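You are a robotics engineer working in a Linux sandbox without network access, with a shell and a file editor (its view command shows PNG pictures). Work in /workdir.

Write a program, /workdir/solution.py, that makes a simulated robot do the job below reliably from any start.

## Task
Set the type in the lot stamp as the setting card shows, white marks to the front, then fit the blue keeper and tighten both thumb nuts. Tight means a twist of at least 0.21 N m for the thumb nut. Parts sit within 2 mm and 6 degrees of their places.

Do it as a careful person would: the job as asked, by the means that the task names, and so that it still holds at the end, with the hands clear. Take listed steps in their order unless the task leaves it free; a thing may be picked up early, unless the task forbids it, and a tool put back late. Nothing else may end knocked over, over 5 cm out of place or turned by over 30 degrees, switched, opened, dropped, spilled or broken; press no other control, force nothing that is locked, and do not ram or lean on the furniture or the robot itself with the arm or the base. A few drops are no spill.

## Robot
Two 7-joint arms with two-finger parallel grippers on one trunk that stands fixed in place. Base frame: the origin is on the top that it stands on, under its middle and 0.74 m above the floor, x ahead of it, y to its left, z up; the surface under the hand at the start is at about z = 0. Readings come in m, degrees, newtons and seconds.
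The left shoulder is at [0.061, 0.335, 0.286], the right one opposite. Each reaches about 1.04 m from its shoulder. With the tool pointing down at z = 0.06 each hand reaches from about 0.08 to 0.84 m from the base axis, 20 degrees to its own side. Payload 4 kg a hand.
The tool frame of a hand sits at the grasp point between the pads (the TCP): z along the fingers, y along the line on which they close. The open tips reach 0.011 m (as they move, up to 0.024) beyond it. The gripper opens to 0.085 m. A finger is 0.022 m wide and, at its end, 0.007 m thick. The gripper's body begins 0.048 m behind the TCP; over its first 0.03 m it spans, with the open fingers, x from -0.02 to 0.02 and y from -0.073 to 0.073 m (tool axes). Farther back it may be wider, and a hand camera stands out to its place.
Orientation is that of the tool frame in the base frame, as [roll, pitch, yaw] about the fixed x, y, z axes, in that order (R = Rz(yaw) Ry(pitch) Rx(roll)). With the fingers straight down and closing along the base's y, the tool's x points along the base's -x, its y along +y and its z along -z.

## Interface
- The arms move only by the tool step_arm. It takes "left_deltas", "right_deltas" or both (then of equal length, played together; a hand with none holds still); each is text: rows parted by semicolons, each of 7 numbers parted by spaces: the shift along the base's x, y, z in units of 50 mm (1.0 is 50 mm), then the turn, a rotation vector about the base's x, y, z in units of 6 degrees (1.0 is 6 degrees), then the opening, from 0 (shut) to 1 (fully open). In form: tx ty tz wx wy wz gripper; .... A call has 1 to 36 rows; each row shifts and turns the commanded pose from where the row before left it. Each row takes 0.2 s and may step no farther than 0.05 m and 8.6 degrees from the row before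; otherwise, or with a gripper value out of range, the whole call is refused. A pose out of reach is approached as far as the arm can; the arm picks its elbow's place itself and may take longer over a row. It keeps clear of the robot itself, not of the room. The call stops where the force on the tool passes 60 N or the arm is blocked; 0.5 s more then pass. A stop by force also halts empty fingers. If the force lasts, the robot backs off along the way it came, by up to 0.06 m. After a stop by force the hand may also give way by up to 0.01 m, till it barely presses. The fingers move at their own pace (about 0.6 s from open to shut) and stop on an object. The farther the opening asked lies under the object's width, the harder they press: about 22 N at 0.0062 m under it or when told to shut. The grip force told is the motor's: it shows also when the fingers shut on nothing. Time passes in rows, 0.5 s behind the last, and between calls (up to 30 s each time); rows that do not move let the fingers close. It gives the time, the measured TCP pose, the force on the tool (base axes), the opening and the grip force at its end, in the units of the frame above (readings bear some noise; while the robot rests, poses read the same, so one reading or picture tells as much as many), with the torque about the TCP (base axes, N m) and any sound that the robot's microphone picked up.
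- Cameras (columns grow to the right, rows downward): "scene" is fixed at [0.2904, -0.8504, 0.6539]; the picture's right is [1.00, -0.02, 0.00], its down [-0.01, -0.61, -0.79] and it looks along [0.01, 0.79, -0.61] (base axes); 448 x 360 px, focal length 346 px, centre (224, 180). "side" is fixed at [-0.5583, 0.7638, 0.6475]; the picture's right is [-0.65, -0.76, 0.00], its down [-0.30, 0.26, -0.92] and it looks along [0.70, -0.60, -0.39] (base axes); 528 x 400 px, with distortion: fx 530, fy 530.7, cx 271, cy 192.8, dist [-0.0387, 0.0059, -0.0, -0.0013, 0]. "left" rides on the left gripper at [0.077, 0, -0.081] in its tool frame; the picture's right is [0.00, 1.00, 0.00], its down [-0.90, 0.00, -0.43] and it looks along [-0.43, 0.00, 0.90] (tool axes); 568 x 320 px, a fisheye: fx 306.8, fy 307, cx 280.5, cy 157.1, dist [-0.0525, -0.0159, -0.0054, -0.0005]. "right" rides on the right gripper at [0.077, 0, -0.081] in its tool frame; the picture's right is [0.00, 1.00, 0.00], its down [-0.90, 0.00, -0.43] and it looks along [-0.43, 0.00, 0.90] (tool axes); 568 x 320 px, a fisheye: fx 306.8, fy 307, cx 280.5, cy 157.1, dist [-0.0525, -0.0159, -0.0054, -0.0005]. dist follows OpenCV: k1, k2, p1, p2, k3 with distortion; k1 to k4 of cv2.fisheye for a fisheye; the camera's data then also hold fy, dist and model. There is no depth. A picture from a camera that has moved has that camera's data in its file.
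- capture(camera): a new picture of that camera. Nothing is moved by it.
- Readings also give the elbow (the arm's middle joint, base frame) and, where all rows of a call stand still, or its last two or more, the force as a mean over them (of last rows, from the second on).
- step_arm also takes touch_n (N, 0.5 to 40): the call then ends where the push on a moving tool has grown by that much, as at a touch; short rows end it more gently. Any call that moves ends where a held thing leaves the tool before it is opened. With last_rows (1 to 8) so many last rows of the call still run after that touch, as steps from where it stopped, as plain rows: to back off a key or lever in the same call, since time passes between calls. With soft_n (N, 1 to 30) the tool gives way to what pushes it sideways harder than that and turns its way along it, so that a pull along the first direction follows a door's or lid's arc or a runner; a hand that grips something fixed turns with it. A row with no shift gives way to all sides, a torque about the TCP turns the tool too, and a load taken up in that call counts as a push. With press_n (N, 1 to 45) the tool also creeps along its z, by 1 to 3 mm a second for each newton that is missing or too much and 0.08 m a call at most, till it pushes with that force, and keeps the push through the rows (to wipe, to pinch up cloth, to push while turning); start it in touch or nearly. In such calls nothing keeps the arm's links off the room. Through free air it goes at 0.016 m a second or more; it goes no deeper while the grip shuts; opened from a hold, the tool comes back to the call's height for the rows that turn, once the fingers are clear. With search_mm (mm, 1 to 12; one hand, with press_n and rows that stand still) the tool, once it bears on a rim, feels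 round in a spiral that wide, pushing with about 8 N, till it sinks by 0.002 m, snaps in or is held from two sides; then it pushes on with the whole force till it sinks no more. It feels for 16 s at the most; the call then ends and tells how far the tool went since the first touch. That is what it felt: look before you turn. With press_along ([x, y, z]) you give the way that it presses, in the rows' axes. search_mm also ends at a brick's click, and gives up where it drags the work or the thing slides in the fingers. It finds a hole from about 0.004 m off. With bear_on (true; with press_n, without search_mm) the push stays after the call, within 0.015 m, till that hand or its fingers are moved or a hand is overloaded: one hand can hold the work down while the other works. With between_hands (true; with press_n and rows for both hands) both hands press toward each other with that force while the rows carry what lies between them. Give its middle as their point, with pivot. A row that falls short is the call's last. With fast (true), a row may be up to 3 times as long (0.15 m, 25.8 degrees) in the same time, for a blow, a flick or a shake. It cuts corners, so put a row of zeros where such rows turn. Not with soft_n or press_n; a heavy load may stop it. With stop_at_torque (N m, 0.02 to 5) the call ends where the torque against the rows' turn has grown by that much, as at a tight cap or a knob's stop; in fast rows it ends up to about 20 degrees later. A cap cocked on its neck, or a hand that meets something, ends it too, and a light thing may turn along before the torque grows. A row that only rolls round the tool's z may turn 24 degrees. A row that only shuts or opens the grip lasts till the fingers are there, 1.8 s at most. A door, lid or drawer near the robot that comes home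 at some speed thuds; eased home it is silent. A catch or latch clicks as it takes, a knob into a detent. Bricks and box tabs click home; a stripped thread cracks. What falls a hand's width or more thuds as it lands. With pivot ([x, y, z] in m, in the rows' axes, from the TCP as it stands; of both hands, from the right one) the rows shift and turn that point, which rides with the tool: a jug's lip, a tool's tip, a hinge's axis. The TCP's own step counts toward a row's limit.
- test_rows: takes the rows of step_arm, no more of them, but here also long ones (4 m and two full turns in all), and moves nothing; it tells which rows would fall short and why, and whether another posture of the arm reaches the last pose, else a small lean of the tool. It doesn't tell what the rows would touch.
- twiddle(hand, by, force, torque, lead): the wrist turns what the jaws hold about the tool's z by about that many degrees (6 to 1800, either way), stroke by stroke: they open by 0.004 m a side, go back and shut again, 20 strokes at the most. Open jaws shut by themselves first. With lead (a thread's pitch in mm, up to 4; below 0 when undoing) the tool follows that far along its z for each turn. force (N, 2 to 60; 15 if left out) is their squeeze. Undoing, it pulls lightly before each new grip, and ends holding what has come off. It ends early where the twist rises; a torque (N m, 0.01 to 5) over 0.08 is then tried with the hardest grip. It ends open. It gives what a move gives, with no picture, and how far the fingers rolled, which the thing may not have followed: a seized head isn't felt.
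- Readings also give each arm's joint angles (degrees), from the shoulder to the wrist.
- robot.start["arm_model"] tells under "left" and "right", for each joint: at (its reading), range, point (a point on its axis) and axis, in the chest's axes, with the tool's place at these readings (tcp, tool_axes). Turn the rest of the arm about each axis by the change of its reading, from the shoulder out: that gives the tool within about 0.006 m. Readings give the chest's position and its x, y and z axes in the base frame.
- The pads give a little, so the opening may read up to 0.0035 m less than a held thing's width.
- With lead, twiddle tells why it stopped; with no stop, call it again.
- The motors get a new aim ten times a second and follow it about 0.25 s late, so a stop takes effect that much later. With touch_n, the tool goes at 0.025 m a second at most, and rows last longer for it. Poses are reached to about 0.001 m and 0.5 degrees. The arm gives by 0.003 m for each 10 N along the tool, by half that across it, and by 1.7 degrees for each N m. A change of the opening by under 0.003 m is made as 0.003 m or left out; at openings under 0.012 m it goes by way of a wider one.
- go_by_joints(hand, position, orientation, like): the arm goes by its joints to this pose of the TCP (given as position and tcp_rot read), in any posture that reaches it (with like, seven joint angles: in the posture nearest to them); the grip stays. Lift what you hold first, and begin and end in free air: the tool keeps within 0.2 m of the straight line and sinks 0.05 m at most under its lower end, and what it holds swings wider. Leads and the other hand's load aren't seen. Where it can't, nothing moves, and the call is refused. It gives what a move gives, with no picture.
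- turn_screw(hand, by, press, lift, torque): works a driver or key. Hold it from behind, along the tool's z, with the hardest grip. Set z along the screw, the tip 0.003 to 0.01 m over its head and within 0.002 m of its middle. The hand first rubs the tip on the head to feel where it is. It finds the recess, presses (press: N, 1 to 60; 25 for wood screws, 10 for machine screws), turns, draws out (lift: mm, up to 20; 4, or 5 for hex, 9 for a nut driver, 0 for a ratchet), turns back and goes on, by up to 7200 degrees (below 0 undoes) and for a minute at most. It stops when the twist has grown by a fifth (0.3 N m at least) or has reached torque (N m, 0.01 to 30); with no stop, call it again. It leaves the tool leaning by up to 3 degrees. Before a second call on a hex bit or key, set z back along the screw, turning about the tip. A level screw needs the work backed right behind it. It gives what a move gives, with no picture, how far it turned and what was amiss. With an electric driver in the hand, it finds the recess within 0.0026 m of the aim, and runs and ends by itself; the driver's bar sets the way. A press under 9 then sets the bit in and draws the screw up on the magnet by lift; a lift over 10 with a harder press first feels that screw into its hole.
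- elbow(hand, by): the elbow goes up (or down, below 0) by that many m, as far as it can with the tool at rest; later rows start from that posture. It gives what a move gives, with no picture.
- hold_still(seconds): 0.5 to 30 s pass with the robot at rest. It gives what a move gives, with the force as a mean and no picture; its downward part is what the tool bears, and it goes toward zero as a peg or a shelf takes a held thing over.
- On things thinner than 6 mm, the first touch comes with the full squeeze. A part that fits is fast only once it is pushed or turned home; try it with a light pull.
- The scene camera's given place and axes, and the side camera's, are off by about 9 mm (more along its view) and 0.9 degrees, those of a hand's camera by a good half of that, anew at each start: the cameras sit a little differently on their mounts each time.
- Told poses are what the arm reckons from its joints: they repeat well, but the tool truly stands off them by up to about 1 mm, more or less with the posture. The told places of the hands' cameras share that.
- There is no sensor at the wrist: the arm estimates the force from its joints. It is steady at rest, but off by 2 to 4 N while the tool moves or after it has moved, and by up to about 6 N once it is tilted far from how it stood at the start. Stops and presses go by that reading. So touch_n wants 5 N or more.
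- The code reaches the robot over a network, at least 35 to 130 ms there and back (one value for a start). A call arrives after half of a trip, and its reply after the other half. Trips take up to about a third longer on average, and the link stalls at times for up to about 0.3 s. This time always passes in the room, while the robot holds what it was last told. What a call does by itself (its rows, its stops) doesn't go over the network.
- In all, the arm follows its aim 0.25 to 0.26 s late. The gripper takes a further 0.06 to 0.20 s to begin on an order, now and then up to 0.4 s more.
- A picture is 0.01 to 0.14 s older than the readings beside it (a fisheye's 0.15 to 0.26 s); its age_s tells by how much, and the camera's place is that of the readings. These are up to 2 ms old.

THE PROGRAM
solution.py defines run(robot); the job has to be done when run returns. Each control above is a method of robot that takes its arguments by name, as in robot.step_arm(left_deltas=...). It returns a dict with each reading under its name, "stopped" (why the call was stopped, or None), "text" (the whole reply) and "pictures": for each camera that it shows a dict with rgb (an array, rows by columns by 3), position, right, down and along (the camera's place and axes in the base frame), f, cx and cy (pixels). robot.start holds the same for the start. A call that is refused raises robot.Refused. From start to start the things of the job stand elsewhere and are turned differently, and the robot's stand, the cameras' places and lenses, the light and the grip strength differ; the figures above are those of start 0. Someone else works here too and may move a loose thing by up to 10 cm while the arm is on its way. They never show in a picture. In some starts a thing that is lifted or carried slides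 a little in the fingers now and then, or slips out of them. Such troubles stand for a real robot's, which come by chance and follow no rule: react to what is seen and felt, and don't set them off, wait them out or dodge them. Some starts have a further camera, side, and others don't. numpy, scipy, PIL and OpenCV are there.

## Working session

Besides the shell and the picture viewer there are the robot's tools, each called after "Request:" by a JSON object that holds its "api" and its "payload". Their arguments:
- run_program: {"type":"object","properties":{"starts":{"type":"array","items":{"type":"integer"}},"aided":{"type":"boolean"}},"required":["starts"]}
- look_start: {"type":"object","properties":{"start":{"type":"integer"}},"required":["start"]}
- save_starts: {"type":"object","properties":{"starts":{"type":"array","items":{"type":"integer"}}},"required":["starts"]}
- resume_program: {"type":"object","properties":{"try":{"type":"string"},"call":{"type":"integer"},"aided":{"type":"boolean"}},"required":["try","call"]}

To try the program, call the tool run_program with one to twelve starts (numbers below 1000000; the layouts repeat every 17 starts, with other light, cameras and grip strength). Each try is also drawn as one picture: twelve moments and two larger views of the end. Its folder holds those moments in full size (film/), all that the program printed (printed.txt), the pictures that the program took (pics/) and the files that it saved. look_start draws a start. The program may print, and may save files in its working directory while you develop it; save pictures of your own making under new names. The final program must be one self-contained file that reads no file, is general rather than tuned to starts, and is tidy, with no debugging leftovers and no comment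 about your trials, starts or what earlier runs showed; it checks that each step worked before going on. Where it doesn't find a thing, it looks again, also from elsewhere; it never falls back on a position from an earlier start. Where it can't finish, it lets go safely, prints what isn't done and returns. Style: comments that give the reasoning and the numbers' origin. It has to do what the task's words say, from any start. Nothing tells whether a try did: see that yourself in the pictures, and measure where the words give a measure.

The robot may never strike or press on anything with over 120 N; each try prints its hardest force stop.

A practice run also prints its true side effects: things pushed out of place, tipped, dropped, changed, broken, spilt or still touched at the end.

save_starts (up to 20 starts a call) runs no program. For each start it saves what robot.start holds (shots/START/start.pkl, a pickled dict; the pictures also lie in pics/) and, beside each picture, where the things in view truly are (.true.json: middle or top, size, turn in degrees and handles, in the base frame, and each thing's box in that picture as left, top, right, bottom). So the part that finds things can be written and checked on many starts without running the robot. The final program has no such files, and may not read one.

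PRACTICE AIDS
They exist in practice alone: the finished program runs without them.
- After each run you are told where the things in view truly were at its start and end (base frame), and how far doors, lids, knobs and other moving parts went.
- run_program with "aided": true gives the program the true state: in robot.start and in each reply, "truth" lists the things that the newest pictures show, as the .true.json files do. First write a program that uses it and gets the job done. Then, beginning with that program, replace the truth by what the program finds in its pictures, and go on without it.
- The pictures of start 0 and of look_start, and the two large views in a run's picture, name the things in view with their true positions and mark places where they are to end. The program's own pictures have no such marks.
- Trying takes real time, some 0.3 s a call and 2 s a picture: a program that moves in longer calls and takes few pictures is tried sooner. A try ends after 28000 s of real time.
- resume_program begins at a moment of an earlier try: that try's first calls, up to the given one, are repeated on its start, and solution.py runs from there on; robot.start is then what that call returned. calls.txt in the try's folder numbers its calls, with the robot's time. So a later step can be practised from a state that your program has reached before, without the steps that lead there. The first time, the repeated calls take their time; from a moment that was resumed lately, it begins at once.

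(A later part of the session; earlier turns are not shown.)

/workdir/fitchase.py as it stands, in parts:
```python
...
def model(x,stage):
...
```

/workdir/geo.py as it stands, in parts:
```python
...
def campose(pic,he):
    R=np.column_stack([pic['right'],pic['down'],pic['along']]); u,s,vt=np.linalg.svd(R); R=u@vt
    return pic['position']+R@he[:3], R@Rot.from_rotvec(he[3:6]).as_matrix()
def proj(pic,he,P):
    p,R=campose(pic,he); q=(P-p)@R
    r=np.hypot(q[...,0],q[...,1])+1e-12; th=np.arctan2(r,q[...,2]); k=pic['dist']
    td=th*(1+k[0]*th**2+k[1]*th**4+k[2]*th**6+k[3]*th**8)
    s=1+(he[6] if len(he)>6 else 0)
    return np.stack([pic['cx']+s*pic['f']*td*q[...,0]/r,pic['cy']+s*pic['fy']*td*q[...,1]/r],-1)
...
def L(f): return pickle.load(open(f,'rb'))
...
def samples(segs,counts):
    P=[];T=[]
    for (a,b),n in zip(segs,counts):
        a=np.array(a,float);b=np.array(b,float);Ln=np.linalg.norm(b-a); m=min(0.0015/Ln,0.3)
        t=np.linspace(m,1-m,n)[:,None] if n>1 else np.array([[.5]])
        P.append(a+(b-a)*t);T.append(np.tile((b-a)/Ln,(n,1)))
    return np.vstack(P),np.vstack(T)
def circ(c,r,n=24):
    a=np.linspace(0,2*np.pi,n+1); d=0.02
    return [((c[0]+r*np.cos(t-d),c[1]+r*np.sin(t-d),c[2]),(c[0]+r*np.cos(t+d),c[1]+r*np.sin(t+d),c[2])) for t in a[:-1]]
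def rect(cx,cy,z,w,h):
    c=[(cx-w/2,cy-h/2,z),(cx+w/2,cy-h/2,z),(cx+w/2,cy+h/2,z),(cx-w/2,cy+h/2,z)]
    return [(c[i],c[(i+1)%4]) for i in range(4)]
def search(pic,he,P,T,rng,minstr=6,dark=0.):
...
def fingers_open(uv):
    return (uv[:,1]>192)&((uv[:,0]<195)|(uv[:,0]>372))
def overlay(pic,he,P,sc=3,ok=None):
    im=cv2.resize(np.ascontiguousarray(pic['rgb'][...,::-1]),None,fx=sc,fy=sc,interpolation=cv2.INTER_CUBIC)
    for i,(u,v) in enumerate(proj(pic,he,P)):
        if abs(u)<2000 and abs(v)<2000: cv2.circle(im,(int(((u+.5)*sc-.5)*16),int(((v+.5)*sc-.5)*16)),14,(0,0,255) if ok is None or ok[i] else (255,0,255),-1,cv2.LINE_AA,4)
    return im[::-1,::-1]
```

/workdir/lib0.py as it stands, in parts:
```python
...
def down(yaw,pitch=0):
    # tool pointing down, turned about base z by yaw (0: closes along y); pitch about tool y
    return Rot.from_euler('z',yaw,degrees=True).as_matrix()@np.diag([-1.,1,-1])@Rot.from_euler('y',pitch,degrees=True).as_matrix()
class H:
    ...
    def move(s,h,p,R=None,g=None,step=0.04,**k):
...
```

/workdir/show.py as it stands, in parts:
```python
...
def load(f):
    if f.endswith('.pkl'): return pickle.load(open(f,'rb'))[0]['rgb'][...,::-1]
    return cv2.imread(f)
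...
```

View /workdir/pics/a.png

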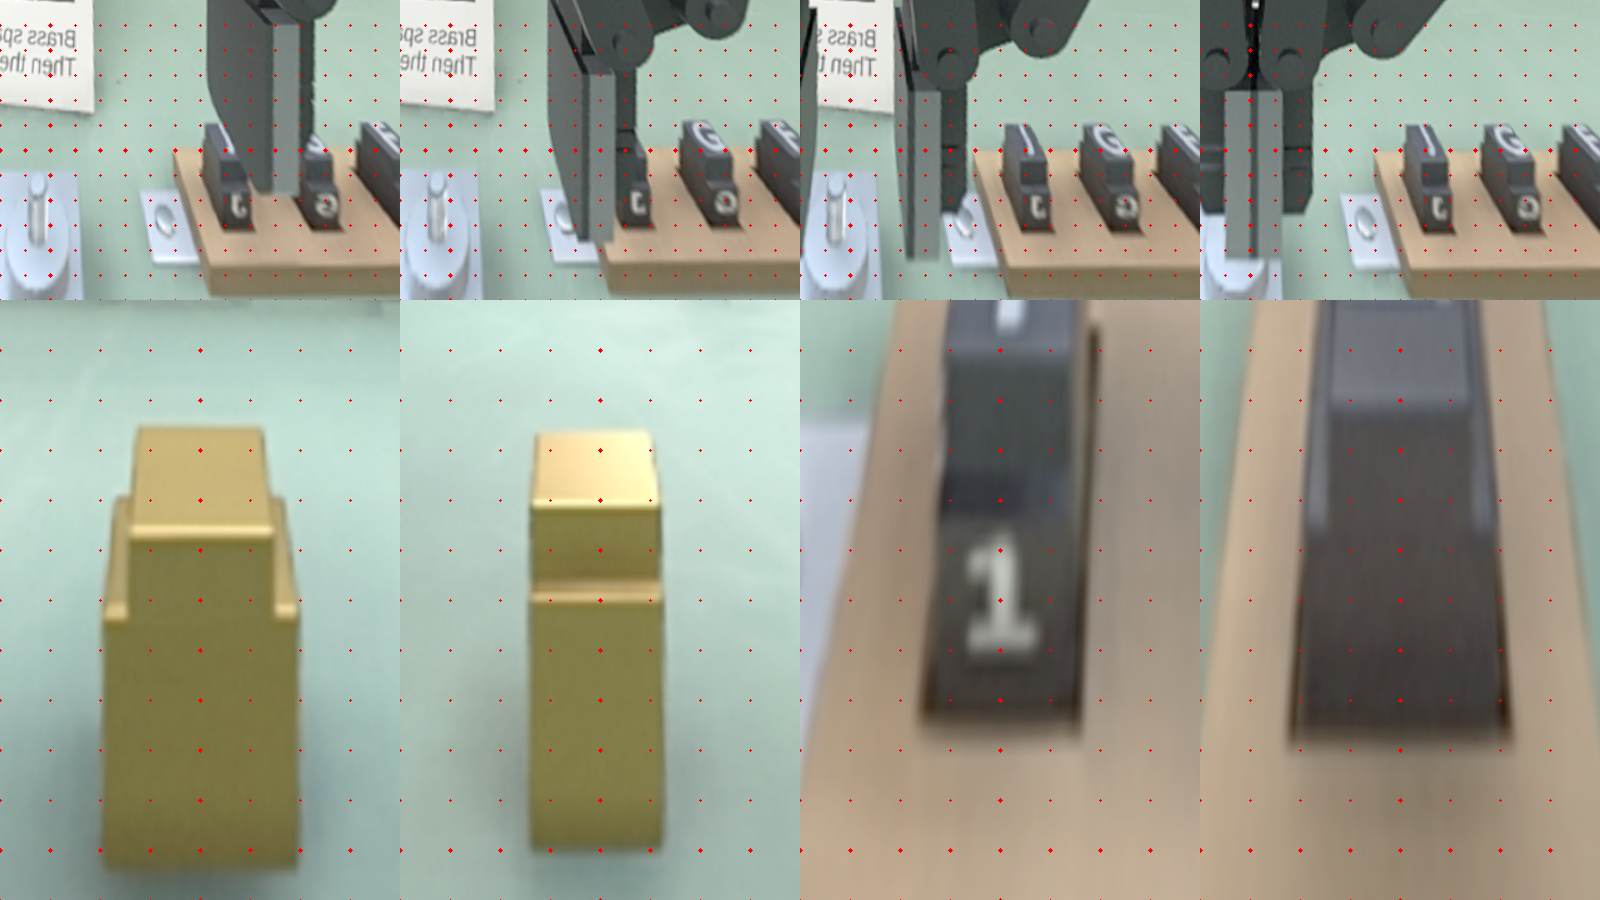

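```bash
cd /workdir; cat > m2.py <<'E'
from geo import *
he=np.load('he_left0.npy')
def boxedges(c,h):
    S=[]
    for a in range(3):
        b,d=(a+1)%3,(a+2)%3
        for s in(-1,1):
            for t in(-1,1):
                p=np.array(c,float);p[b]+=s*h[b];p[d]+=t*h[d];q=p.copy();p[a]-=h[a];q[a]+=h[a];S.append((p,q))
    return S
def hid(eye,P,boxes,m=.0002):
    o=np.zeros(len(P),bool);d=P-eye+1e-12
    for c,h in boxes:
        c=np.array(c);h=np.array(h)-m
        a=(c-h-eye)/d;b=(c+h-eye)/d
        t0=np.minimum(a,b).max(1);t1=np.maximum(a,b).min(1)
        o|=(t0<t1)&(t0<1)&(t1>0)
    return o
def fit(files,model,names,x0,fixed=(),rngs=(5,3,2,1.5,1.5),show=None):
    pics=[L(f)[0] for f in files]; x=np.array(x0,float); free=[i for i,n in enumerate(names) if n not in fixed]
    def pts(x):
        S,C,B=model(*x[4:]); P,T=samples(S,C); R=Rot.from_euler('z',x[3]).as_matrix()
        return P@R.T+x[:3],T@R.T,P,B,R
    for rng in rngs:
        W,T,P,B,R=pts(x); obs=[]
        for p in pics:
            q,n,ok,b=search(p,he,W,T,rng); ok&=~fingers_open(q)&~hid((campose(p,he)[0]-x[:3])@R,P,B); obs.append((q,n,ok))
        def res(v):
            y=x.copy();y[free]=v;W=pts(y)[0]
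            return np.concatenate([((proj(p,he,W[ok])-q[ok])*n[ok]).sum(1) for p,(q,n,ok) in zip(pics,obs)])
        r=least_squares(res,x[free],loss='cauchy',f_scale=rng/5,x_scale=1e-3);x[free]=r.x
    print(len(r.fun),np.median(abs(r.fun)).round(3),dict(zip(names,np.round(x*1000,2).tolist())))
    if show is not None: return overlay(pics[show],he,pts(x)[0][obs[show][2]],2)
def slug(w,d,hb,hw,ht):
    prof=[(-d/2,0),(d/2,0),(d/2,hb),(hw/2,hb),(hw/2,ht),(-hw/2,ht),(-hw/2,hb),(-d/2,hb)]
    S=[]
    for i,(y,z) in enumerate(prof):
        S.append(((-w/2,y,z),(w/2,y,z))); y2,z2=prof[(i+1)%8]
        for s in(-1,1): S.append(((s*w/2,y,z),(s*w/2,y2,z2)))
    return S,[6]*len(S),[((0,0,hb/2),(w/2,d/2,hb/2)),((0,0,ht/2),(w/2,hw/2,ht/2))]
if __name__=='__main__':
    a='runs/005_start0/';b='runs/004_start0/'
    i1=fit([a+'s%d.pkl'%i for i in range(5)],slug,'x y z yaw w d hb hw ht'.split(),[.261,-.003,0,.07,.014,.02,.025,.0145,.034],show=4)
    def typ(w,d,hb,hw,ht):
        S=[];C=[];B=[((0,0,.005),(.1,.018,.005))]
        for k in range(5):
            s,c,bb=slug(w,d,hb,hw,ht); o=np.array([(k-2)*.042,0,0])
            S+=[(np.array(p)+o,np.array(q)+o) for p,q in s];C+=c;B+=[(np.array(p)+o,q) for p,q in bb]
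        return S,C,B
    i2=fit([b+'t0.pkl',b+'t1.pkl',a+'h4.pkl',a+'d0.pkl',a+'g100.pkl'],typ,'x y z yaw w d hb hw ht'.split(),[.295,.27,0.008,-np.pi/2,.014,.02,.025,.0145,.038],fixed=['z'],rngs=(3,2,1.5,1.5),show=2)
    def hold(Ln,W,H):
        S=boxedges((0,0,H/2),(Ln/2,W/2,H/2)); return S,[20]*4+[6]*8,[((0,0,H/2),(Ln/2,W/2,H/2))]+[(((k-2)*.042,0,.025),(.009,.012,.025)) for k in range(5)]
    fit([b+'t0.pkl',a+'h4.pkl',a+'d0.pkl',a+'g100.pkl'],hold,'x y z yaw L W H'.split(),[.295,.27,0.0,-np.pi/2,.2,.04,.018],rngs=(10,8,5,3,2,1.5),fixed=['z'])
    def keep(Ln,W,H,sl,sw,hy,hr):
        S=rect(0,0,H,Ln,W)+rect(0,0,0,Ln,W)+rect(0,0,H,sl,sw)+rect(0,0,0,sl,sw)+circ((hy,0,H),hr,12)+circ((-hy,0,H),hr,12)
        return S,[40,8]*4+[40,4]*4+[1]*24,[((0,s*(W+sw)/4,H/2),(Ln/2,(W-sw)/4,H/2)) for s in(-1,1)]+[((s*(Ln+sl)/4,0,H/2),((Ln-sl)/4,W/2,H/2)) for s in(-1,1)]
    i3=fit([a+'k%d.pkl'%i for i in range(4)]+[a+'s4.pkl',a+'s2.pkl'],keep,'x y z yaw L W H sl sw hy hr'.split(),[.19,-.144,0,np.radians(82),.276,.044,.008,.21,.017,.122,.004],show=3)
    def ch(H,dz,sr,sz):
        S=rect(0,0,H,.28,.056)+rect(0,0,0,.28,.056)+sum([circ((s*.122,0,sz),sr,12) for s in(-1,1)],[])
        return S,[40,8]*4+[1]*24,[((0,0,H/2),(.14,.028,H/2))]
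    fit([b+'c%02d.pkl'%i for i in range(11)]+[a+'s2.pkl',a+'s3.pkl',a+'h4.pkl',a+'g100.pkl'],ch,'x y z yaw H dz sr sz'.split(),[.3745,-.03,0,np.pi/2,.0314,0,.003,.066],fixed=['dz'])
    cv2.imwrite('pics/a.png',np.vstack([i1[200:500],i2[50:400],i3[100:450]]))
E
python3 m2.py
```

```text
493 0.33 {'x': 259.93, 'y': -2.68, 'z': -0.93, 'yaw': 73.36, 'w': 13.67, 'd': 19.64, 'hb': 25.31, 'hw': 14.78, 'ht': 33.26}
1247 0.394 {'x': 294.73, 'y': 269.91, 'z': 8.0, 'yaw': -1573.19, 'w': 13.58, 'd': 20.11, 'hb': 24.41, 'hw': 14.36, 'ht': 36.63}
236 0.321 {'x': 294.83, 'y': 269.88, 'z': 0.0, 'yaw': -1570.95, 'L': 205.12, 'W': 39.47, 'H': 14.79}
1196 0.217 {'x': 189.62, 'y': -143.57, 'z': -1.24, 'yaw': 1425.47, 'L': 275.98, 'W': 43.69, 'H': 7.5, 'sl': 207.02, 'sw': 17.25, 'hy': 121.42, 'hr': 4.31}
1266 0.237 {'x': 374.45, 'y': -30.05, 'z': -1.27, 'yaw': 1570.15, 'H': 32.73, 'dz': 0.0, 'sr': 2.88, 'sz': 66.26}
```

View /workdir/pics/a.png

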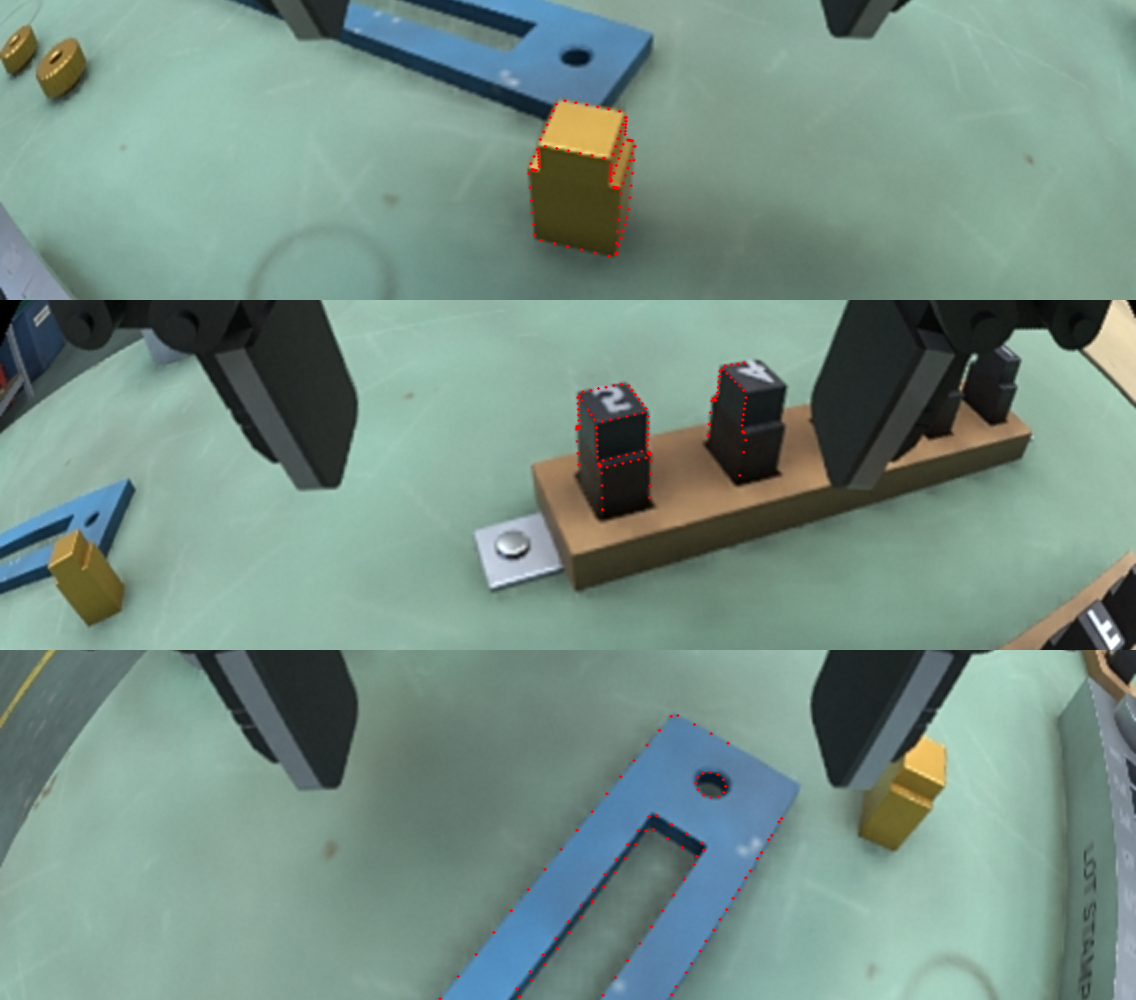

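```bash
cd /workdir
cat lib0.py > solution.py; cat >> solution.py <<'E'
def run(robot):
    h=H(robot)
    h.move('right',[0.30,-0.55,0.35],down(0))
    p0=np.array([0.375,0.0,0.12])
    h.move('left',p0,down(90))
    rng=np.random.default_rng(0)
    def st(rows,**k):
        r=robot.step_arm(left_deltas=';'.join('%.5f %.5f %.5f 0 0 0 1'%tuple(np.array(d)/50) for d in rows),**k)
        return r
    def e(r,c=0): return np.round((np.array(r['left_position'])-p0)*1000-c,1).tolist(),r['left_tcp_rot']
    for size in (20,5,1.5):
        print('size',size)
        for k in range(6):
            d=rng.normal(size=3);d*=size/np.linalg.norm(d)
            r=st([d,[0,0,0],-d]); a=e(r); r=robot.hold_still(seconds=.5); b=e(r); r=robot.hold_still(seconds=2); print(np.round(d,1),a,b,e(r))
    print('descend')
    for k in range(10):
        r=st([[0,0,-1]]); print(e(r,[0,0,-k-1]))
    print('touch descend')
    for k in range(6):
        r=st([[0,0,-1]]*2,touch_n=8); print(e(r,[0,0,-10-2*k-2]),r['stopped'])
    h.move('left',[.3,0.1,0.2],down(0))
    r=robot.elbow(hand='left',by=0.3); print(r['time'],r['left_joint angles'],r['left_position'],r['stopped'],r['text'][-200:])
    r=robot.elbow(hand='left',by=0.3); print(r['time'],r['left_joint angles'],r['left_position'])
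    r=robot.go_by_joints(hand='left',position=[.375,0,.2],orientation=[180,0,-90],like=[47,30,0,90,0,60,40]); print(r['time'],r['left_joint angles'],r['left_position'],r['left_tcp_rot'])
    r=robot.go_by_joints(hand='left',position=[.375,0,.2],orientation=[180,0,90],like=[47,30,0,90,0,60,-140]); print(r['time'],r['left_joint angles'],r['left_position'],r['left_tcp_rot'])
    r=robot.go_by_joints(hand='left',position=[.375,0,.2],orientation=[180,0,90],like=[20,40,-40,90,30,60,-150]); print(r['time'],r['left_joint angles'],r['left_position'],r['left_tcp_rot'])
E
```

```text
(no output)
```

Request:
{"api": "run_program", "payload": {"starts": [0], "aided": true}}

```text
start 0: the program ran to its end; ended at 128 s after 78 calls; force stops 0; side effects: none; picture: runs/006_start0/film.png
truly, at the start (base frame, m): letter p type middle [0.405, -0.288, 0.027], turned -90.0 degrees; figure seven type middle [0.405, 0.354, 0.027], turned -90.0 degrees; brass spacer middle [0.363, -0.493, 0.017], turned 179.0 degrees; figure two type middle [0.295, 0.312, 0.027], turned -90.0 degrees; figure five type middle [0.295, 0.186, 0.027], turned -90.0 degrees; figure four type middle [0.295, 0.228, 0.027], turned -90.0 degrees; figure three type middle [0.295, 0.27, 0.027], turned -90.0 degrees; brass spacer middle [0.261, -0.003, 0.017], turned 4.0 degrees; letter g type middle [0.405, 0.228, 0.027], turned -90.0 degrees; letter r type middle [0.405, -0.33, 0.027], turned -90.0 degrees; letter k type middle [0.405, -0.246, 0.027], turned -90.0 degrees; figure one type middle [0.295, 0.354, 0.027], turned -90.0 degrees; keeper plate middle [0.19, -0.144, 0.004], turned 82.0 degrees; thumb nut middle [0.281, -0.24, 0.008], turned -113.0 degrees; thumb nut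 middle [0.285, -0.316, 0.008], turned -78.0 degrees; letter j type middle [0.405, 0.186, 0.027], turned -90.0 degrees
truly, at the end (base frame, m): letter p type middle [0.405, -0.288, 0.027], turned -90.0 degrees; figure seven type middle [0.405, 0.354, 0.027], turned -90.0 degrees; brass spacer middle [0.363, -0.493, 0.017], turned 179.0 degrees; figure two type middle [0.295, 0.312, 0.027], turned -90.0 degrees; figure five type middle [0.295, 0.186, 0.027], turned -90.0 degrees; figure four type middle [0.295, 0.228, 0.027], turned -90.0 degrees; figure three type middle [0.295, 0.27, 0.027], turned -90.0 degrees; brass spacer middle [0.261, -0.003, 0.017], turned 4.0 degrees; letter g type middle [0.405, 0.228, 0.027], turned -90.0 degrees; letter r type middle [0.405, -0.33, 0.027], turned -90.0 degrees; letter k type middle [0.405, -0.246, 0.027], turned -90.0 degrees; figure one type middle [0.295, 0.354, 0.027], turned -90.0 degrees; keeper plate middle [0.19, -0.144, 0.004], turned 82.0 degrees; thumb nut middle [0.281, -0.24, 0.008], turned -113.0 degrees; thumb nut middle [0.285, -0.316, 0.008], turned -78.0 degrees; type chase middle [0.375, -0.03, 0.033], turned -90.0 degrees
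-179.9, 0.1, -90.0]) ([0.3, 0.4, 0.8], [-179.9, 0.1, -90.1]) ([0.3, 0.4, 0.8], [-179.9, 0.1, -90.1])
[4.  1.6 2.6] ([-0.1, 0.7, 0.6], [-179.9, 0.1, -90.1]) ([0.2, 0.6, 1.0], [-179.9, 0.1, -90.1]) ([0.1, 0.6, 0.9], [-179.9, 0.1, -90.1])
size 1.5
[-1.  -0.2  1.1] ([0.5, 0.1, 0.7], [-179.9, 0.1, -90.1]) ([0.4, 0.1, 0.8], [-179.9, 0.1, -90.1]) ([0.4, 0.1, 0.8], [-179.9, 0.1, -90.1])
[ 0.9 -0.8  0.9] ([0.1, 0.4, 0.3], [-179.9, 0.1, -90.1]) ([0.2, 0.3, 0.5], [-179.9, 0.1, -90.1]) ([0.2, 0.3, 0.5], [-179.9, 0.1, -90.1])
[1.3 0.7 0.3] ([0.1, 0.4, 0.2], [-179.9, 0.1, -90.1]) ([0.3, 0.4, 0.5], [-179.9, 0.1, -90.1]) ([0.2, 0.4, 0.4], [-179.9, 0.1, -90.1])
[-0.2  0.9  1.2] ([0.3, 0.4, 0.3], [-179.9, 0.1, -90.1]) ([0.3, 0.5, 0.4], [-179.9, 0.1, -90.1]) ([0.3, 0.5, 0.4], [-179.9, 0.1, -90.1])
[1.2 0.9 0.2] ([0.5, 0.6, 0.2], [-179.9, 0.1, -90.1]) ([0.8, 0.6, 0.1], [-179.9, 0.1, -90.1]) ([0.8, 0.6, 0.1], [-179.9, 0.1, -90.1])
[-1.3 -0.   0.7] ([0.7, 0.7, 0.0], [-179.9, 0.1, -90.0]) ([0.7, 0.6, 0.1], [-179.9, 0.1, -90.1]) ([0.7, 0.6, 0.1], [-179.9, 0.1, -90.1])
descend
([0.4, 0.6, -0.0], [-179.9, 0.1, -90.1])
([0.4, 0.7, -0.0], [-179.9, 0.1, -90.1])
([0.4, 0.7, 1.0], [-179.9, 0.1, -90.1])
([0.4, 0.8, 0.9], [-179.9, 0.1, -90.1])
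([0.6, 0.6, 0.6], [-179.9, 0.1, -90.1])
([0.6, 0.7, 0.4], [-179.9, 0.1, -90.1])
([0.7, 0.5, 0.4], [-179.9, 0.1, -90.1])
([0.6, 0.6, 0.3], [-179.9, 0.1, -90.1])
([0.6, 0.9, 0.1], [-179.9, 0.1, -90.1])
([0.6, 0.7, 0.1], [-179.9, 0.1, -90.1])
touch descend
([0.6, 0.5, 0.7], [-179.9, 0.1, -90.1]) None
([0.7, 0.6, 0.3], [-179.9, 0.1, -90.1]) None
([1.0, 0.4, -0.2], [-179.9, 0.1, -90.1]) None
([0.1, -0.0, 0.1], [-179.9, 0.1, -90.1]) None
([0.4, 0.5, 0.2], [-179.9, 0.1, -90.1]) None
([0.4, 0.3, -0.1], [-179.9, 0.1, -90.1]) None
left to [0.3 0.1 0.2] got [0.2995, 0.1, 0.1773] [-179.7, -0.1, -180.0] [2.2, -1.1, 1.6] None [] 108.3
110.0 [35.5, 13.7, -9.3, 118.0, 2.5, 48.5, 133.6] [0.2998, 0.1001, 0.1774] None t angles: [-96.7, 47.9, -116.1, 95.2, 43.7, 105.2, 164.7]
right_elbow: [0.0098, -0.6348, 0.5719]
chest position: [-0.0002, -0.0, 0.2859]
chest axes: [[1.0, 0.0, 0.0], [0.0, 1.0, 0.0], [0.0, 0.0, 1.0]]
110.8 [35.5, 13.8, -9.4, 118.0, 2.5, 48.5, 133.6] [0.2997, 0.1, 0.1773]
116.2 [44.8, 25.9, -2.1, 93.7, 1.1, 60.5, 42.8] [0.375, -0.0003, 0.1997] [-180.0, 0.1, -90.0]
125.8 [46.7, 25.6, 0.6, 94.0, -0.1, 60.2, -136.1] [0.3748, -0.0002, 0.2002] [179.8, 0.0, 90.0]
128.3 [21.5, 31.1, -37.9, 92.7, 20.7, 63.5, -154.7] [0.3752, 0.0004, 0.1997] [-179.8, -0.1, 89.9]
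```

```bash
cd /workdir; head -14 runs/006_start0/printed.txt | sed 's/, \[-179[^]]*\]//g'
```

```text
right to [ 0.3  -0.55  0.35] got [0.3003, -0.5501, 0.3495] [-180.0, 0.1, -180.0] [0.4, 2.7, 0.7] None [] 2.9
left to [0.375 0.    0.12 ] got [0.3756, 0.0005, 0.1205] [179.9, 0.3, -90.0] [1.5, 0.8, 2.5] None [] 6.1
size 20
[ 3.8 -4.  19.2] ([-0.2, 0.7, -0.1]) ([0.1, 0.5, 0.4]) ([0.1, 0.5, 0.4])
[  3.2 -16.4  11. ] ([0.7, 0.3, 0.4]) ([0.8, 0.2, 0.5]) ([0.8, 0.2, 0.5])
[14.8 10.8 -8. ] ([0.2, 0.5, 0.4]) ([0.4, 0.4, 0.4]) ([0.4, 0.4, 0.5])
[-17.9  -8.8   0.6] ([0.2, 0.7, -0.1], [-180.0, 0.1, -90.1]) ([0.4, 0.3, 0.3]) ([0.4, 0.3, 0.3])
[-17.6  -1.7  -9.4] ([0.3, 0.2, 0.4], [-180.0, 0.1, -90.1]) ([0.4, 0.2, 0.3]) ([0.4, 0.2, 0.3])
[-15.2 -11.3  -6.6] ([0.6, 0.6, 0.2]) ([0.5, 0.6, 0.3]) ([0.5, 0.6, 0.3])
size 5
[ 1.8  4.6 -0.6] ([-0.1, -0.1, 0.4]) ([0.1, 0.3, 0.3]) ([0.1, 0.3, 0.3])
[ 4.4 -2.1  1.1] ([0.3, 0.5, -0.1]) ([0.6, 0.4, 0.1]) ([0.6, 0.4, 0.1])
[ 3.8  0.4 -3.2] ([0.7, 0.0, 0.7]) ([0.9, 0.0, 0.5]) ([0.9, 0.0, 0.5])
[-4.4 -2.2  1. ] ([0.8, 0.2, 0.8]) ([0.6, 0.2, 0.7]) ([0.6, 0.2, 0.7])
```

```bash
cd /workdir
mkdir -p src dev; cat > src/10_geometry.py <<'E'


# --------------------------------------------------------------------------
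# Poses: 4 x 4 matrices, lengths in metres, angles in degrees
# --------------------------------------------------------------------------

X, Y, Z = np.eye(3)


def pose(position=(0, 0, 0), rotation=np.eye(3)):
    result = np.eye(4)
    result[:3, :3], result[:3, 3] = rotation, position
    return result


def shift(x=0.0, y=0.0, z=0.0):
    return pose((x, y, z))


def rotation_of(vector):
    return cv2.Rodrigues(np.asarray(vector, float))[0]


def turn(axis, degrees):
    return pose(rotation=rotation_of(np.radians(degrees) * np.asarray(axis, float)))


def nudge(six):
    """The pose made of a shift and a rotation vector (radians)."""
    return pose(six[:3], rotation_of(six[3:6]))


def inverse(frame):
    return pose(-frame[:3, 3] @ frame[:3, :3], frame[:3, :3].T)


def carry(frame, points):
    """Points given in a frame, expressed in that frame's parent."""
    return np.asarray(points, float) @ frame[:3, :3].T + frame[:3, 3]


def difference(start, end):
    """Shift and rotation vector, in the parent's axes, that lead from start to end."""
    spin = Rotation.from_matrix(end[:3, :3] @ start[:3, :3].T).as_rotvec()
    return end[:3, 3] - start[:3, 3], spin


def advance(start, move, spin):
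    return pose(start[:3, 3] + move, rotation_of(spin) @ start[:3, :3])


def between(start, end, stride, swing):
    """Poses on the straight way to end, at most stride metres and swing degrees apart."""
    move, spin = difference(start, end)
    count = int(np.ceil(max(norm(move) / stride, np.degrees(norm(spin)) / swing, 1e-6)))
    return [advance(start, move * k / count, spin * k / count) for k in range(1, count + 1)]


def at_height(frame, z):
    return shift(z=z - frame[2, 3]) @ frame


def heading(frame):
    return np.degrees(np.arctan2(frame[1, 0], frame[0, 0]))


def lean(frame):
    """Angle between a frame's z and the vertical."""
    return np.degrees(np.arccos(np.clip(frame[2, 2], -1, 1)))


def flat(x, y, yaw=0.0, z=0.0):
    return shift(x, y, z) @ turn(Z, yaw)


def apart(one, other):
    return norm(one[:3, 3] - other[:3, 3])


# Turns an upright frame into a tool that points down, its camera on the +x side.
DOWN = turn(X, 180)


class Shape:
    """A rigid thing: solids that collide and hide, and edges that pictures show."""

    def __init__(self, boxes=(), posts=(), lines=(), rings=(), spacing=0.003):
        """boxes: (low corner, high corner); posts: upright cylinders (x, y, radius,
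        bottom, top); lines: (end, end); rings: level circles (x, y, z, radius)."""
        self.boxes = [(np.array(low, float), np.array(high, float)) for low, high in boxes]
        self.posts = list(posts)
        points, tangents = [np.zeros((0, 3))], [np.zeros((0, 3))]
        for a, b in lines:
            a, b = np.array(a, float), np.array(b, float)
            length = norm(b - a)
            # Stay off the corners, where two edges blur into one another.
            end = min(0.0015 / length, 0.5)
            steps = np.linspace(end, 1 - end, max(1, round(length / spacing)))
            points.append(a + steps[:, None] * (b - a))
            tangents.append(np.tile((b - a) / length, (len(steps), 1)))
        for x, y, z, radius in rings:
            angle = np.linspace(0, 2 * np.pi, max(12, round(6.3 * radius / spacing)), False)
            cos, sin = np.cos(angle), np.sin(angle)
            points.append(np.column_stack([x + radius * cos, y + radius * sin, z + 0 * cos]))
            tangents.append(np.column_stack([-sin, cos, 0 * cos]))
        self.points, self.tangents = np.vstack(points), np.vstack(tangents)

    def distance(self, points):
        """Signed distance of points (own frame) from the solids."""
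        best = np.full(points.shape[:-1], np.inf)
        gaps = [np.maximum(low - points, points - high) for low, high in self.boxes]
        for x, y, radius, bottom, top in self.posts:
            outward = np.hypot(points[..., 0] - x, points[..., 1] - y) - radius
            upward = np.maximum(bottom - points[..., 2], points[..., 2] - top)
            gaps.append(np.stack([outward, upward], -1))
        for gap in gaps:
            outside = norm(np.maximum(gap, 0), axis=-1)
            best = np.minimum(best, outside + np.minimum(gap.max(-1), 0))
        return best

    def hides(self, eye, points, grow):
        """Which points (own frame) lie behind the solids, grown by so much, seen from eye."""
        ray = points - eye + 1e-12
        hidden = np.zeros(len(points), bool)
        for low, high in self.boxes:
            a, b = (low - grow - eye) / ray, (high + grow - eye) / ray
            enter, leave = np.minimum(a, b).max(1), np.maximum(a, b).min(1)
            hidden |= (enter < leave) & (enter < 1) & (leave > 0)
        for x, y, radius, bottom, top in self.posts:
            offset = eye[:2] - (x, y)
            square = (ray[:, :2] ** 2).sum(1)
            middle = -(ray[:, :2] @ offset) / square
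            half = np.sqrt(np.maximum(
                middle ** 2 - (offset @ offset - (radius + grow) ** 2) / square, 0))
            a, b = (bottom - grow - eye[2]) / ray[:, 2], (top + grow - eye[2]) / ray[:, 2]
            enter = np.maximum(middle - half, np.minimum(a, b))
            leave = np.minimum(middle + half, np.maximum(a, b))
            hidden |= (enter < leave) & (enter < 1) & (leave > 0)
        return hidden

    def corners(self):
        """Points whose convex hull is the thing's own."""
        points = [c for low, high in self.boxes for c in itertools.product(*zip(low, high))]
        for x, y, radius, bottom, top in self.posts:
            points += [(x + radius * np.cos(a), y + radius * np.sin(a), z)
                       for a in np.linspace(0, 2 * np.pi, 16, False) for z in (bottom, top)]
        return np.array(points)


def block(length, width, bottom, top, x=0.0, y=0.0):
    return (x - length / 2, y - width / 2, bottom), (x + length / 2, y + width / 2, top)


def rectangle(length, width, z, x=0.0):
    corners = [(x + a * length / 2, b * width / 2, z)
               for a, b in ((-1, -1), (1, -1), (1, 1), (-1, 1))]
    return list(zip(corners, corners[1:] + corners[:1]))


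def uprights(length, width, bottom, top):
    return [((x, y, bottom), (x, y, top))
            for x in (-length / 2, length / 2) for y in (-width / 2, width / 2)]


# --------------------------------------------------------------------------
# The parts. Their sizes were measured by fitting these outlines to hand-camera
# pictures. Each frame has its origin under the part's middle, x along the row
# of type from pocket 1 to pocket 12, y to the back and z up.
# --------------------------------------------------------------------------

CHASE_TOP, BOSS_TOP, STUD_TOP, POCKET_FLOOR = 0.0326, 0.046, 0.066, 0.020
POCKETS = (np.arange(12) - 5.5) * 0.017
STUDS = (-0.122, 0.122)
CHASE_SOLIDS = dict(
    boxes=[block(0.280, 0.056, 0, CHASE_TOP)],
    posts=[post for x in STUDS
           for post in ((x, 0, 0.0125, 0, BOSS_TOP), (x, 0, 0.003, 0, STUD_TOP))])
CHASE_OUTLINE = Shape(**CHASE_SOLIDS, lines=rectangle(0.280, 0.056, CHASE_TOP), spacing=0.004)
CHASE = Shape(
    **CHASE_SOLIDS,
    lines=rectangle(0.280, 0.056, CHASE_TOP)
    + [line for x in POCKETS for line in rectangle(0.0148, 0.0208, CHASE_TOP, x)],
    rings=[(x, 0, BOSS_TOP, 0.0125) for x in STUDS])

SHANK = (0.014, 0.020, 0.026)       # of type and spacers: along the row, across it, height
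HEAD_WIDTH = 0.015


def slug(height):
    """A piece of type or a spacer: a shank with two shoulders and a narrower head."""
    thick, wide, shoulder = SHANK
    half = [(wide / 2, 0), (wide / 2, shoulder), (HEAD_WIDTH / 2, shoulder),
            (HEAD_WIDTH / 2, height)]
    profile = half + [(-y, z) for y, z in half[::-1]]
    lines = [((-thick / 2, y, z), (thick / 2, y, z)) for y, z in profile]
    lines += [((x, *a), (x, *b)) for a, b in zip(profile, profile[1:] + profile[:1])
              for x in (-thick / 2, thick / 2)]
    return Shape([block(thick, wide, 0, shoulder), block(thick, HEAD_WIDTH, 0, height)],
                 lines=lines, spacing=0.0015)


TYPE_HEIGHT, SPACER_HEIGHT = 0.038, 0.034
TYPE, SPACER = slug(TYPE_HEIGHT), slug(SPACER_HEIGHT)

HOLDER_FLOOR, HOLDER_TOP = 0.008, 0.016
HOLDER_SEATS = (np.arange(5) - 2) * 0.042
HOLDER = Shape([block(0.206, 0.040, 0, HOLDER_TOP)], spacing=0.004,
               lines=rectangle(0.206, 0.040, HOLDER_TOP) + rectangle(0.206, 0.040, 0))

KEEPER_WIDTH, KEEPER_THICK = 0.044, 0.008
KEEPER = Shape(
    [block(0.276, 0.0135, 0, KEEPER_THICK, y=y) for y in (-0.01525, 0.01525)]
    + [block(0.0345, KEEPER_WIDTH, 0, KEEPER_THICK, x=x) for x in (-0.12075, 0.12075)],
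    lines=[line for z in (0, KEEPER_THICK)
           for line in rectangle(0.276, KEEPER_WIDTH, z) + rectangle(0.207, 0.017, z)],
    rings=[(x, 0, KEEPER_THICK, 0.0044) for x in STUDS])

NUT_WIDTH, NUT_HEIGHT = 0.028, 0.016
NUT = Shape(posts=[(0, 0, NUT_WIDTH / 2, 0, NUT_HEIGHT)], spacing=0.002,
            rings=[(0, 0, z, r) for z in (0, NUT_HEIGHT) for r in (NUT_WIDTH / 2, 0.0033)])


class Thing:
    """A shape at a pose in the base frame."""

    def __init__(self, shape, frame, name=""):
        self.shape, self.frame, self.name = shape, frame, name

    @property
    def middle(self):
        corners = self.shape.corners()
        return carry(self.frame, (corners.min(0) + corners.max(0)) / 2)

    def distance(self, points):
        return self.shape.distance(carry(inverse(self.frame), points))

    def hides(self, eye, points, grow):
        back = inverse(self.frame)
        return self.shape.hides(carry(back, eye), carry(back, points), grow)


# --------------------------------------------------------------------------
# The gripper, in its tool frame
# --------------------------------------------------------------------------

FULL_OPENING = 0.085


def tip_reach(opening):
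    """How far the fingertips reach past the TCP: 11 mm when open, 24 mm when shut,
    on the arc of a 62 mm link."""
    return 0.024 - 0.062 + np.sqrt(0.062 ** 2 - (opening / 2 - 0.0045) ** 2)


def finger_boxes(opening):
    """Pad, finger back and linkage on either side, as (low corner, high corner)."""
    tip, gap = tip_reach(opening), opening / 2
    one_side = [((-0.011, gap, tip - 0.038), (0.011, gap + 0.007, tip)),
                ((-0.008, gap + 0.004, tip - 0.040), (0.008, gap + 0.014, tip - 0.012)),
                ((-0.018, gap, -0.060), (0.018, gap + 0.036, tip - 0.034))]
    return one_side + [((low[0], -high[1], low[2]), (high[0], -low[1], high[2]))
                       for low, high in one_side]
E
cat > src/00_head.py <<'E'
"""Set the lot stamp: type and spacers as the card shows, then keeper and thumb nuts."""

import itertools

import cv2
import numpy as np
from numpy.linalg import norm
from scipy.optimize import linear_sum_assignment
from scipy.spatial.transform import Rotation


class Trouble(Exception):
    """A step did not work; the caller may try another way."""
E
cat > src/20_vision.py <<'E'


# --------------------------------------------------------------------------
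# Pictures and outline fitting
# --------------------------------------------------------------------------

def camera_pose(picture):
    axes = np.column_stack([picture["right"], picture["down"], picture["along"]])
    left, _, right = np.linalg.svd(axes)
    return pose(picture["position"], left @ right)


class View:
    """One picture of a hand camera, with the state of that hand."""

    def __init__(self, picture, arm, opening):
        self.rgb = np.asarray(picture["rgb"], np.float32)
        self.arm, self.opening = arm, opening
        self.told = camera_pose(picture)
        self.tool = self.told @ inverse(arm.mount)
        self.focal = np.array([picture["f"], picture.get("fy", picture["f"])])
        self.centre = np.array([picture["cx"], picture["cy"]])
        self.warp = np.r_[np.asarray(picture["dist"])[3::-1], 1.0]
        self.clear = self.clear_pixels()

    @property
    def camera(self):
        return self.told @ self.arm.mount_error

    @property
    def eye(self):
        return self.camera[:3, 3]

    def project(self, points, camera=None):
        """Pixels of points in the base frame, by OpenCV's fisheye model."""
        local = carry(inverse(self.camera if camera is None else camera), points)
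        radius = np.hypot(local[..., 0], local[..., 1]) + 1e-12
        # Beyond 80 degrees the model's polynomial would fold back into the picture.
        angle = np.minimum(np.arctan2(radius, local[..., 2]), 1.4)
        scale = angle * np.polyval(self.warp, angle ** 2) / radius
        return self.centre + self.focal * local[..., :2] * scale[..., None]

    def rays(self, pixels):
        """Unit directions in the base frame of pixels."""
        offset = (np.asarray(pixels, float) - self.centre) / self.focal
        radius = norm(offset, axis=-1) + 1e-12
        angle = radius
        for _ in range(8):
            angle = np.minimum(radius / np.polyval(self.warp, angle ** 2), 1.4)
        local = np.concatenate([offset * (np.sin(angle) / radius)[..., None],
                                np.cos(angle)[..., None]], -1)
        return local @ self.camera[:3, :3].T

    def on_level(self, pixels, z):
        """Where the pixels' rays meet the level plane at height z."""
        rays = self.rays(pixels)
        return self.eye + rays * ((z - self.eye[2]) / np.minimum(rays[..., 2], -1e-3))[..., None]

    def clear_pixels(self):
        """1 where the picture shows the room: not the fingers, the rim or the dark corners."""
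        rows, columns = self.rgb.shape[:2]
        mask = np.zeros((rows, columns), np.uint8)
        cv2.circle(mask, (round(self.centre[0]), round(self.centre[1])), 290, 1, -1)
        mask[:3], mask[-3:], mask[:, :3], mask[:, -3:] = 0, 0, 0, 0
        grow = self.arm.mount_doubt
        for low, high in finger_boxes(self.opening):
            corners = Shape([(np.array(low) - grow, np.array(high) + grow)]).corners()
            pixels = self.project(carry(self.tool, corners)).round().astype(np.int32)
            cv2.fillConvexPoly(mask, cv2.convexHull(pixels), 0)
        return mask

    def sees(self, points, others=()):
        """Which points are in the clear part of the picture and behind none of the others."""
        seen = sample(self.clear, self.project(points), cv2.INTER_NEAREST) > 0
        for other in others:
            seen &= ~other.hides(self.eye, points, 0.0008)
        return seen

    def paint(self, points, image=None):
        return sample(self.rgb if image is None else image, self.project(points))


def sample(image, pixels, method=cv2.INTER_LINEAR):
    """An image's values at an array of (column, row) pixels; 0 outside it."""
    pixels = np.asarray(pixels, np.float32)
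    count = pixels.size // 2
    # OpenCV takes a map of at most 32767 rows and columns.
    table = np.zeros((count // 1024 + 1, 1024, 2), np.float32)
    table.reshape(-1, 2)[:count] = pixels.reshape(-1, 2)
    values = cv2.remap(image, table, None, method)
    values = values.reshape(-1, *image.shape[2:])[:count]
    return values.reshape(*pixels.shape[:-1], *image.shape[2:])


class Edges:
    """The edges of a thing as found in one view, within reach pixels of where they should be."""

    def __init__(self, view, shape, frame, reach, others=()):
        points = carry(frame, shape.points)
        seen = view.sees(points, others)
        seen &= ~Thing(shape, frame).hides(view.eye, points, -0.0001)
        points, tangents = points[seen], shape.tangents[seen] @ frame[:3, :3].T
        pixels = view.project(points)
        along = view.project(points + 1e-4 * tangents) - pixels
        along /= norm(along, axis=1, keepdims=True) + 1e-12
        normal = np.column_stack([-along[:, 1], along[:, 0]])

        # The colour profile across each edge, averaged over 4 px along it against the grain.
        steps = np.arange(-reach - 1, reach + 1.01, 0.25)
        across = pixels[:, None] + steps[None, :, None] * normal[:, None]
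        profile = np.mean([sample(view.rgb, across + k * along[:, None], cv2.INTER_CUBIC)
                           for k in (-1.5, -0.5, 0.5, 1.5)], 0)
        slope, steps = norm(profile[:, 4:] - profile[:, :-4], axis=2), steps[2:-2]
        peaks = np.zeros_like(slope)
        peaks[:, 1:-1] = (slope[:, 1:-1] >= slope[:, :-2]) & (slope[:, 1:-1] > slope[:, 2:])
        # The strongest step wins, with a leaning to the nearer ones.
        merit = slope * peaks * np.exp(-0.5 * (steps / (0.8 * reach)) ** 2)
        index, best = np.arange(len(points)), np.clip(merit.argmax(1), 1, len(steps) - 2)
        before, top, after = (slope[index, best + k] for k in (-1, 0, 1))
        vertex = np.clip(0.5 * (before - after) / (before - 2 * top + after - 1e-9), -1, 1)
        offset = steps[best] + 0.25 * vertex
        found = (top > 7) & (peaks[index, best] > 0)    # grain makes steps of up to 7 levels

        self.view, self.expected = view, len(points)
        self.points, self.normal = shape.points[seen][found], normal[found]
        self.pixels = pixels[found] + offset[found, None] * self.normal

    def errors(self, frame, camera=None):
        pixels = self.view.project(carry(frame, self.points), camera)
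        return ((pixels - self.pixels) * self.normal).sum(1)


def adjust(errors, values, spread, scale):
    """Robust least squares. spread is each value's prior deviation from 0 (0 keeps it fixed);
    errors much above scale pixels count as wrong matches."""
    values, spread = np.array(values, float), np.asarray(spread, float)
    free = np.flatnonzero(spread > 0)
    for _ in range(4):
        base = errors(values)
        slopes = np.column_stack([(errors(values + 1e-6 * np.eye(len(values))[k]) - base) / 1e-6
                                  for k in free])
        weighted = slopes.T / (1 + (base / scale) ** 2)
        prior = 1 / spread[free] ** 2
        values[free] -= np.linalg.solve(weighted @ slopes + np.diag(prior),
                                        weighted @ base + prior * values[free])
    return values


def loose(x=0.0, y=0.0, z=0.0, roll=0.0, pitch=0.0, yaw=0.0):
    """How far a pose may be off, in its own axes (metres, degrees)."""
    return np.r_[x, y, z, np.radians([roll, pitch, yaw])]


def fit(shape, frame, views, spread, reaches=(4, 2.5, 1.5, 1.5), others=()):
    """Move a shape onto its edges in the views. Gives the pose and the share of its
    visible edge points that then lie within a pixel of an edge in the pictures."""
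    change = np.zeros(6)
    for reach in reaches:
        found = [Edges(view, shape, frame @ nudge(change), reach, others) for view in views]

        def errors(values):
            return np.concatenate([edges.errors(frame @ nudge(values)) for edges in found])

        change = adjust(errors, change, spread, reach / 4)
    expected = sum(edges.expected for edges in found)
    return frame @ nudge(change), (np.abs(errors(change)) < 1).sum() / max(expected, 20)


def calibrate(arm, chase, views):
    """Find how the arm's camera truly sits on its mount, together with the chase's pose,
    from views of the chase from several sides. Gives that pose and the fit's support."""
    values = np.zeros(12)
    start = arm.mount_error
    # The mount is told to about 5 mm and half a degree; twice that leaves it free.
    spread = np.r_[loose(0.010, 0.010, 0.015, 1, 1, 1), loose(0.02, 0.02, 0.0002, 0, 0, 5)]
    stages = [(CHASE_OUTLINE, reach) for reach in (10, 6, 4, 3)]
    for shape, reach in stages + [(CHASE, reach) for reach in (3, 2, 1.5)]:
        found = [Edges(view, shape, chase @ nudge(values[6:]), reach) for view in views]

        def errors(values):
            return np.concatenate([edges.errors(chase @ nudge(values[6:]),
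                                                edges.view.told @ start @ nudge(values))
                                   for edges in found])

        values = adjust(errors, values, spread, reach / 4)
        arm.mount_error = start @ nudge(values)
    support = (np.abs(errors(values)) < 1).sum() / max(sum(e.expected for e in found), 20)
    return chase @ nudge(values[6:]), support
E
cat > dev/log.py <<'E'


import pickle as _pickle
class _Log:
    def __init__(s, robot):
        s._r=robot; s.start=robot.start; s.Refused=robot.Refused; s.f=open('log.pkl','wb'); s.n=0; s.truth=robot.start.get('truth')
        _pickle.dump(('start',{},robot.start),s.f)
    def __getattr__(s,name):
        f=getattr(s._r,name)
        def call(**k):
            try: r=f(**k)
            except s.Refused as e:
                _pickle.dump((name,k,str(e)),s.f); print('   REFUSED',name,e); raise
            s.n+=1; s.truth=r.get('truth',s.truth)
            _pickle.dump((name,k,r),s.f); s.f.flush(); return r
        return call
E
cat > dev/survey0.py <<'E'

def run(robot):
    robot=_Log(robot); last=robot.start
    def mv(T):
        nonlocal last
        ws={}
        for h in T:
            T0=pose(last[h+'_position'],Rotation.from_euler('xyz',last[h+'_tcp_rot'],degrees=True).as_matrix())
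            ws[h]=difference(T0,T[h])
        n=int(max(max(norm(m)/.045,np.degrees(norm(s))/8) for m,s in ws.values()))+1
        last=robot.step_arm(**{h+'_deltas':';'.join([' '.join('%.5f'%v for v in [*(m/n/.05),*(np.degrees(s)/n/6),1])]*n) for h,(m,s) in ws.items()})
        print([(np.round(T[h][:3,3]-last[h+'_position'],3),last[h+'_joint angles']) for h in T],last['stopped'])
    mv({h:flat(*last[h+'_position'][:2],180,.37)@DOWN for h in('left','right')})
    for x,y,yaw,p in [(.36,.30,0,25),(.42,.18,0,10),(.34,.36,35,25)]:
        mv({h:flat(x,s*y,180+s*yaw,.37)@DOWN@turn(Y,p) for h,s in(('left',1),('right',-1))})
        last=robot.hold_still(seconds=.5)
        for h in('left','right'): robot.capture(camera=h)
E
cat > build.sh <<'E'
#!/bin/bash
cd /workdir; cat src/*.py > solution.py
if [ -n "$1" ]; then cat dev/log.py "$@" >> solution.py; fi
cat src/*.py > sol.py
python3 -c "import ast;ast.parse(open('solution.py').read())"
E
chmod +x build.sh; ./build.sh dev/survey0.py
```

```text
(no output)
```

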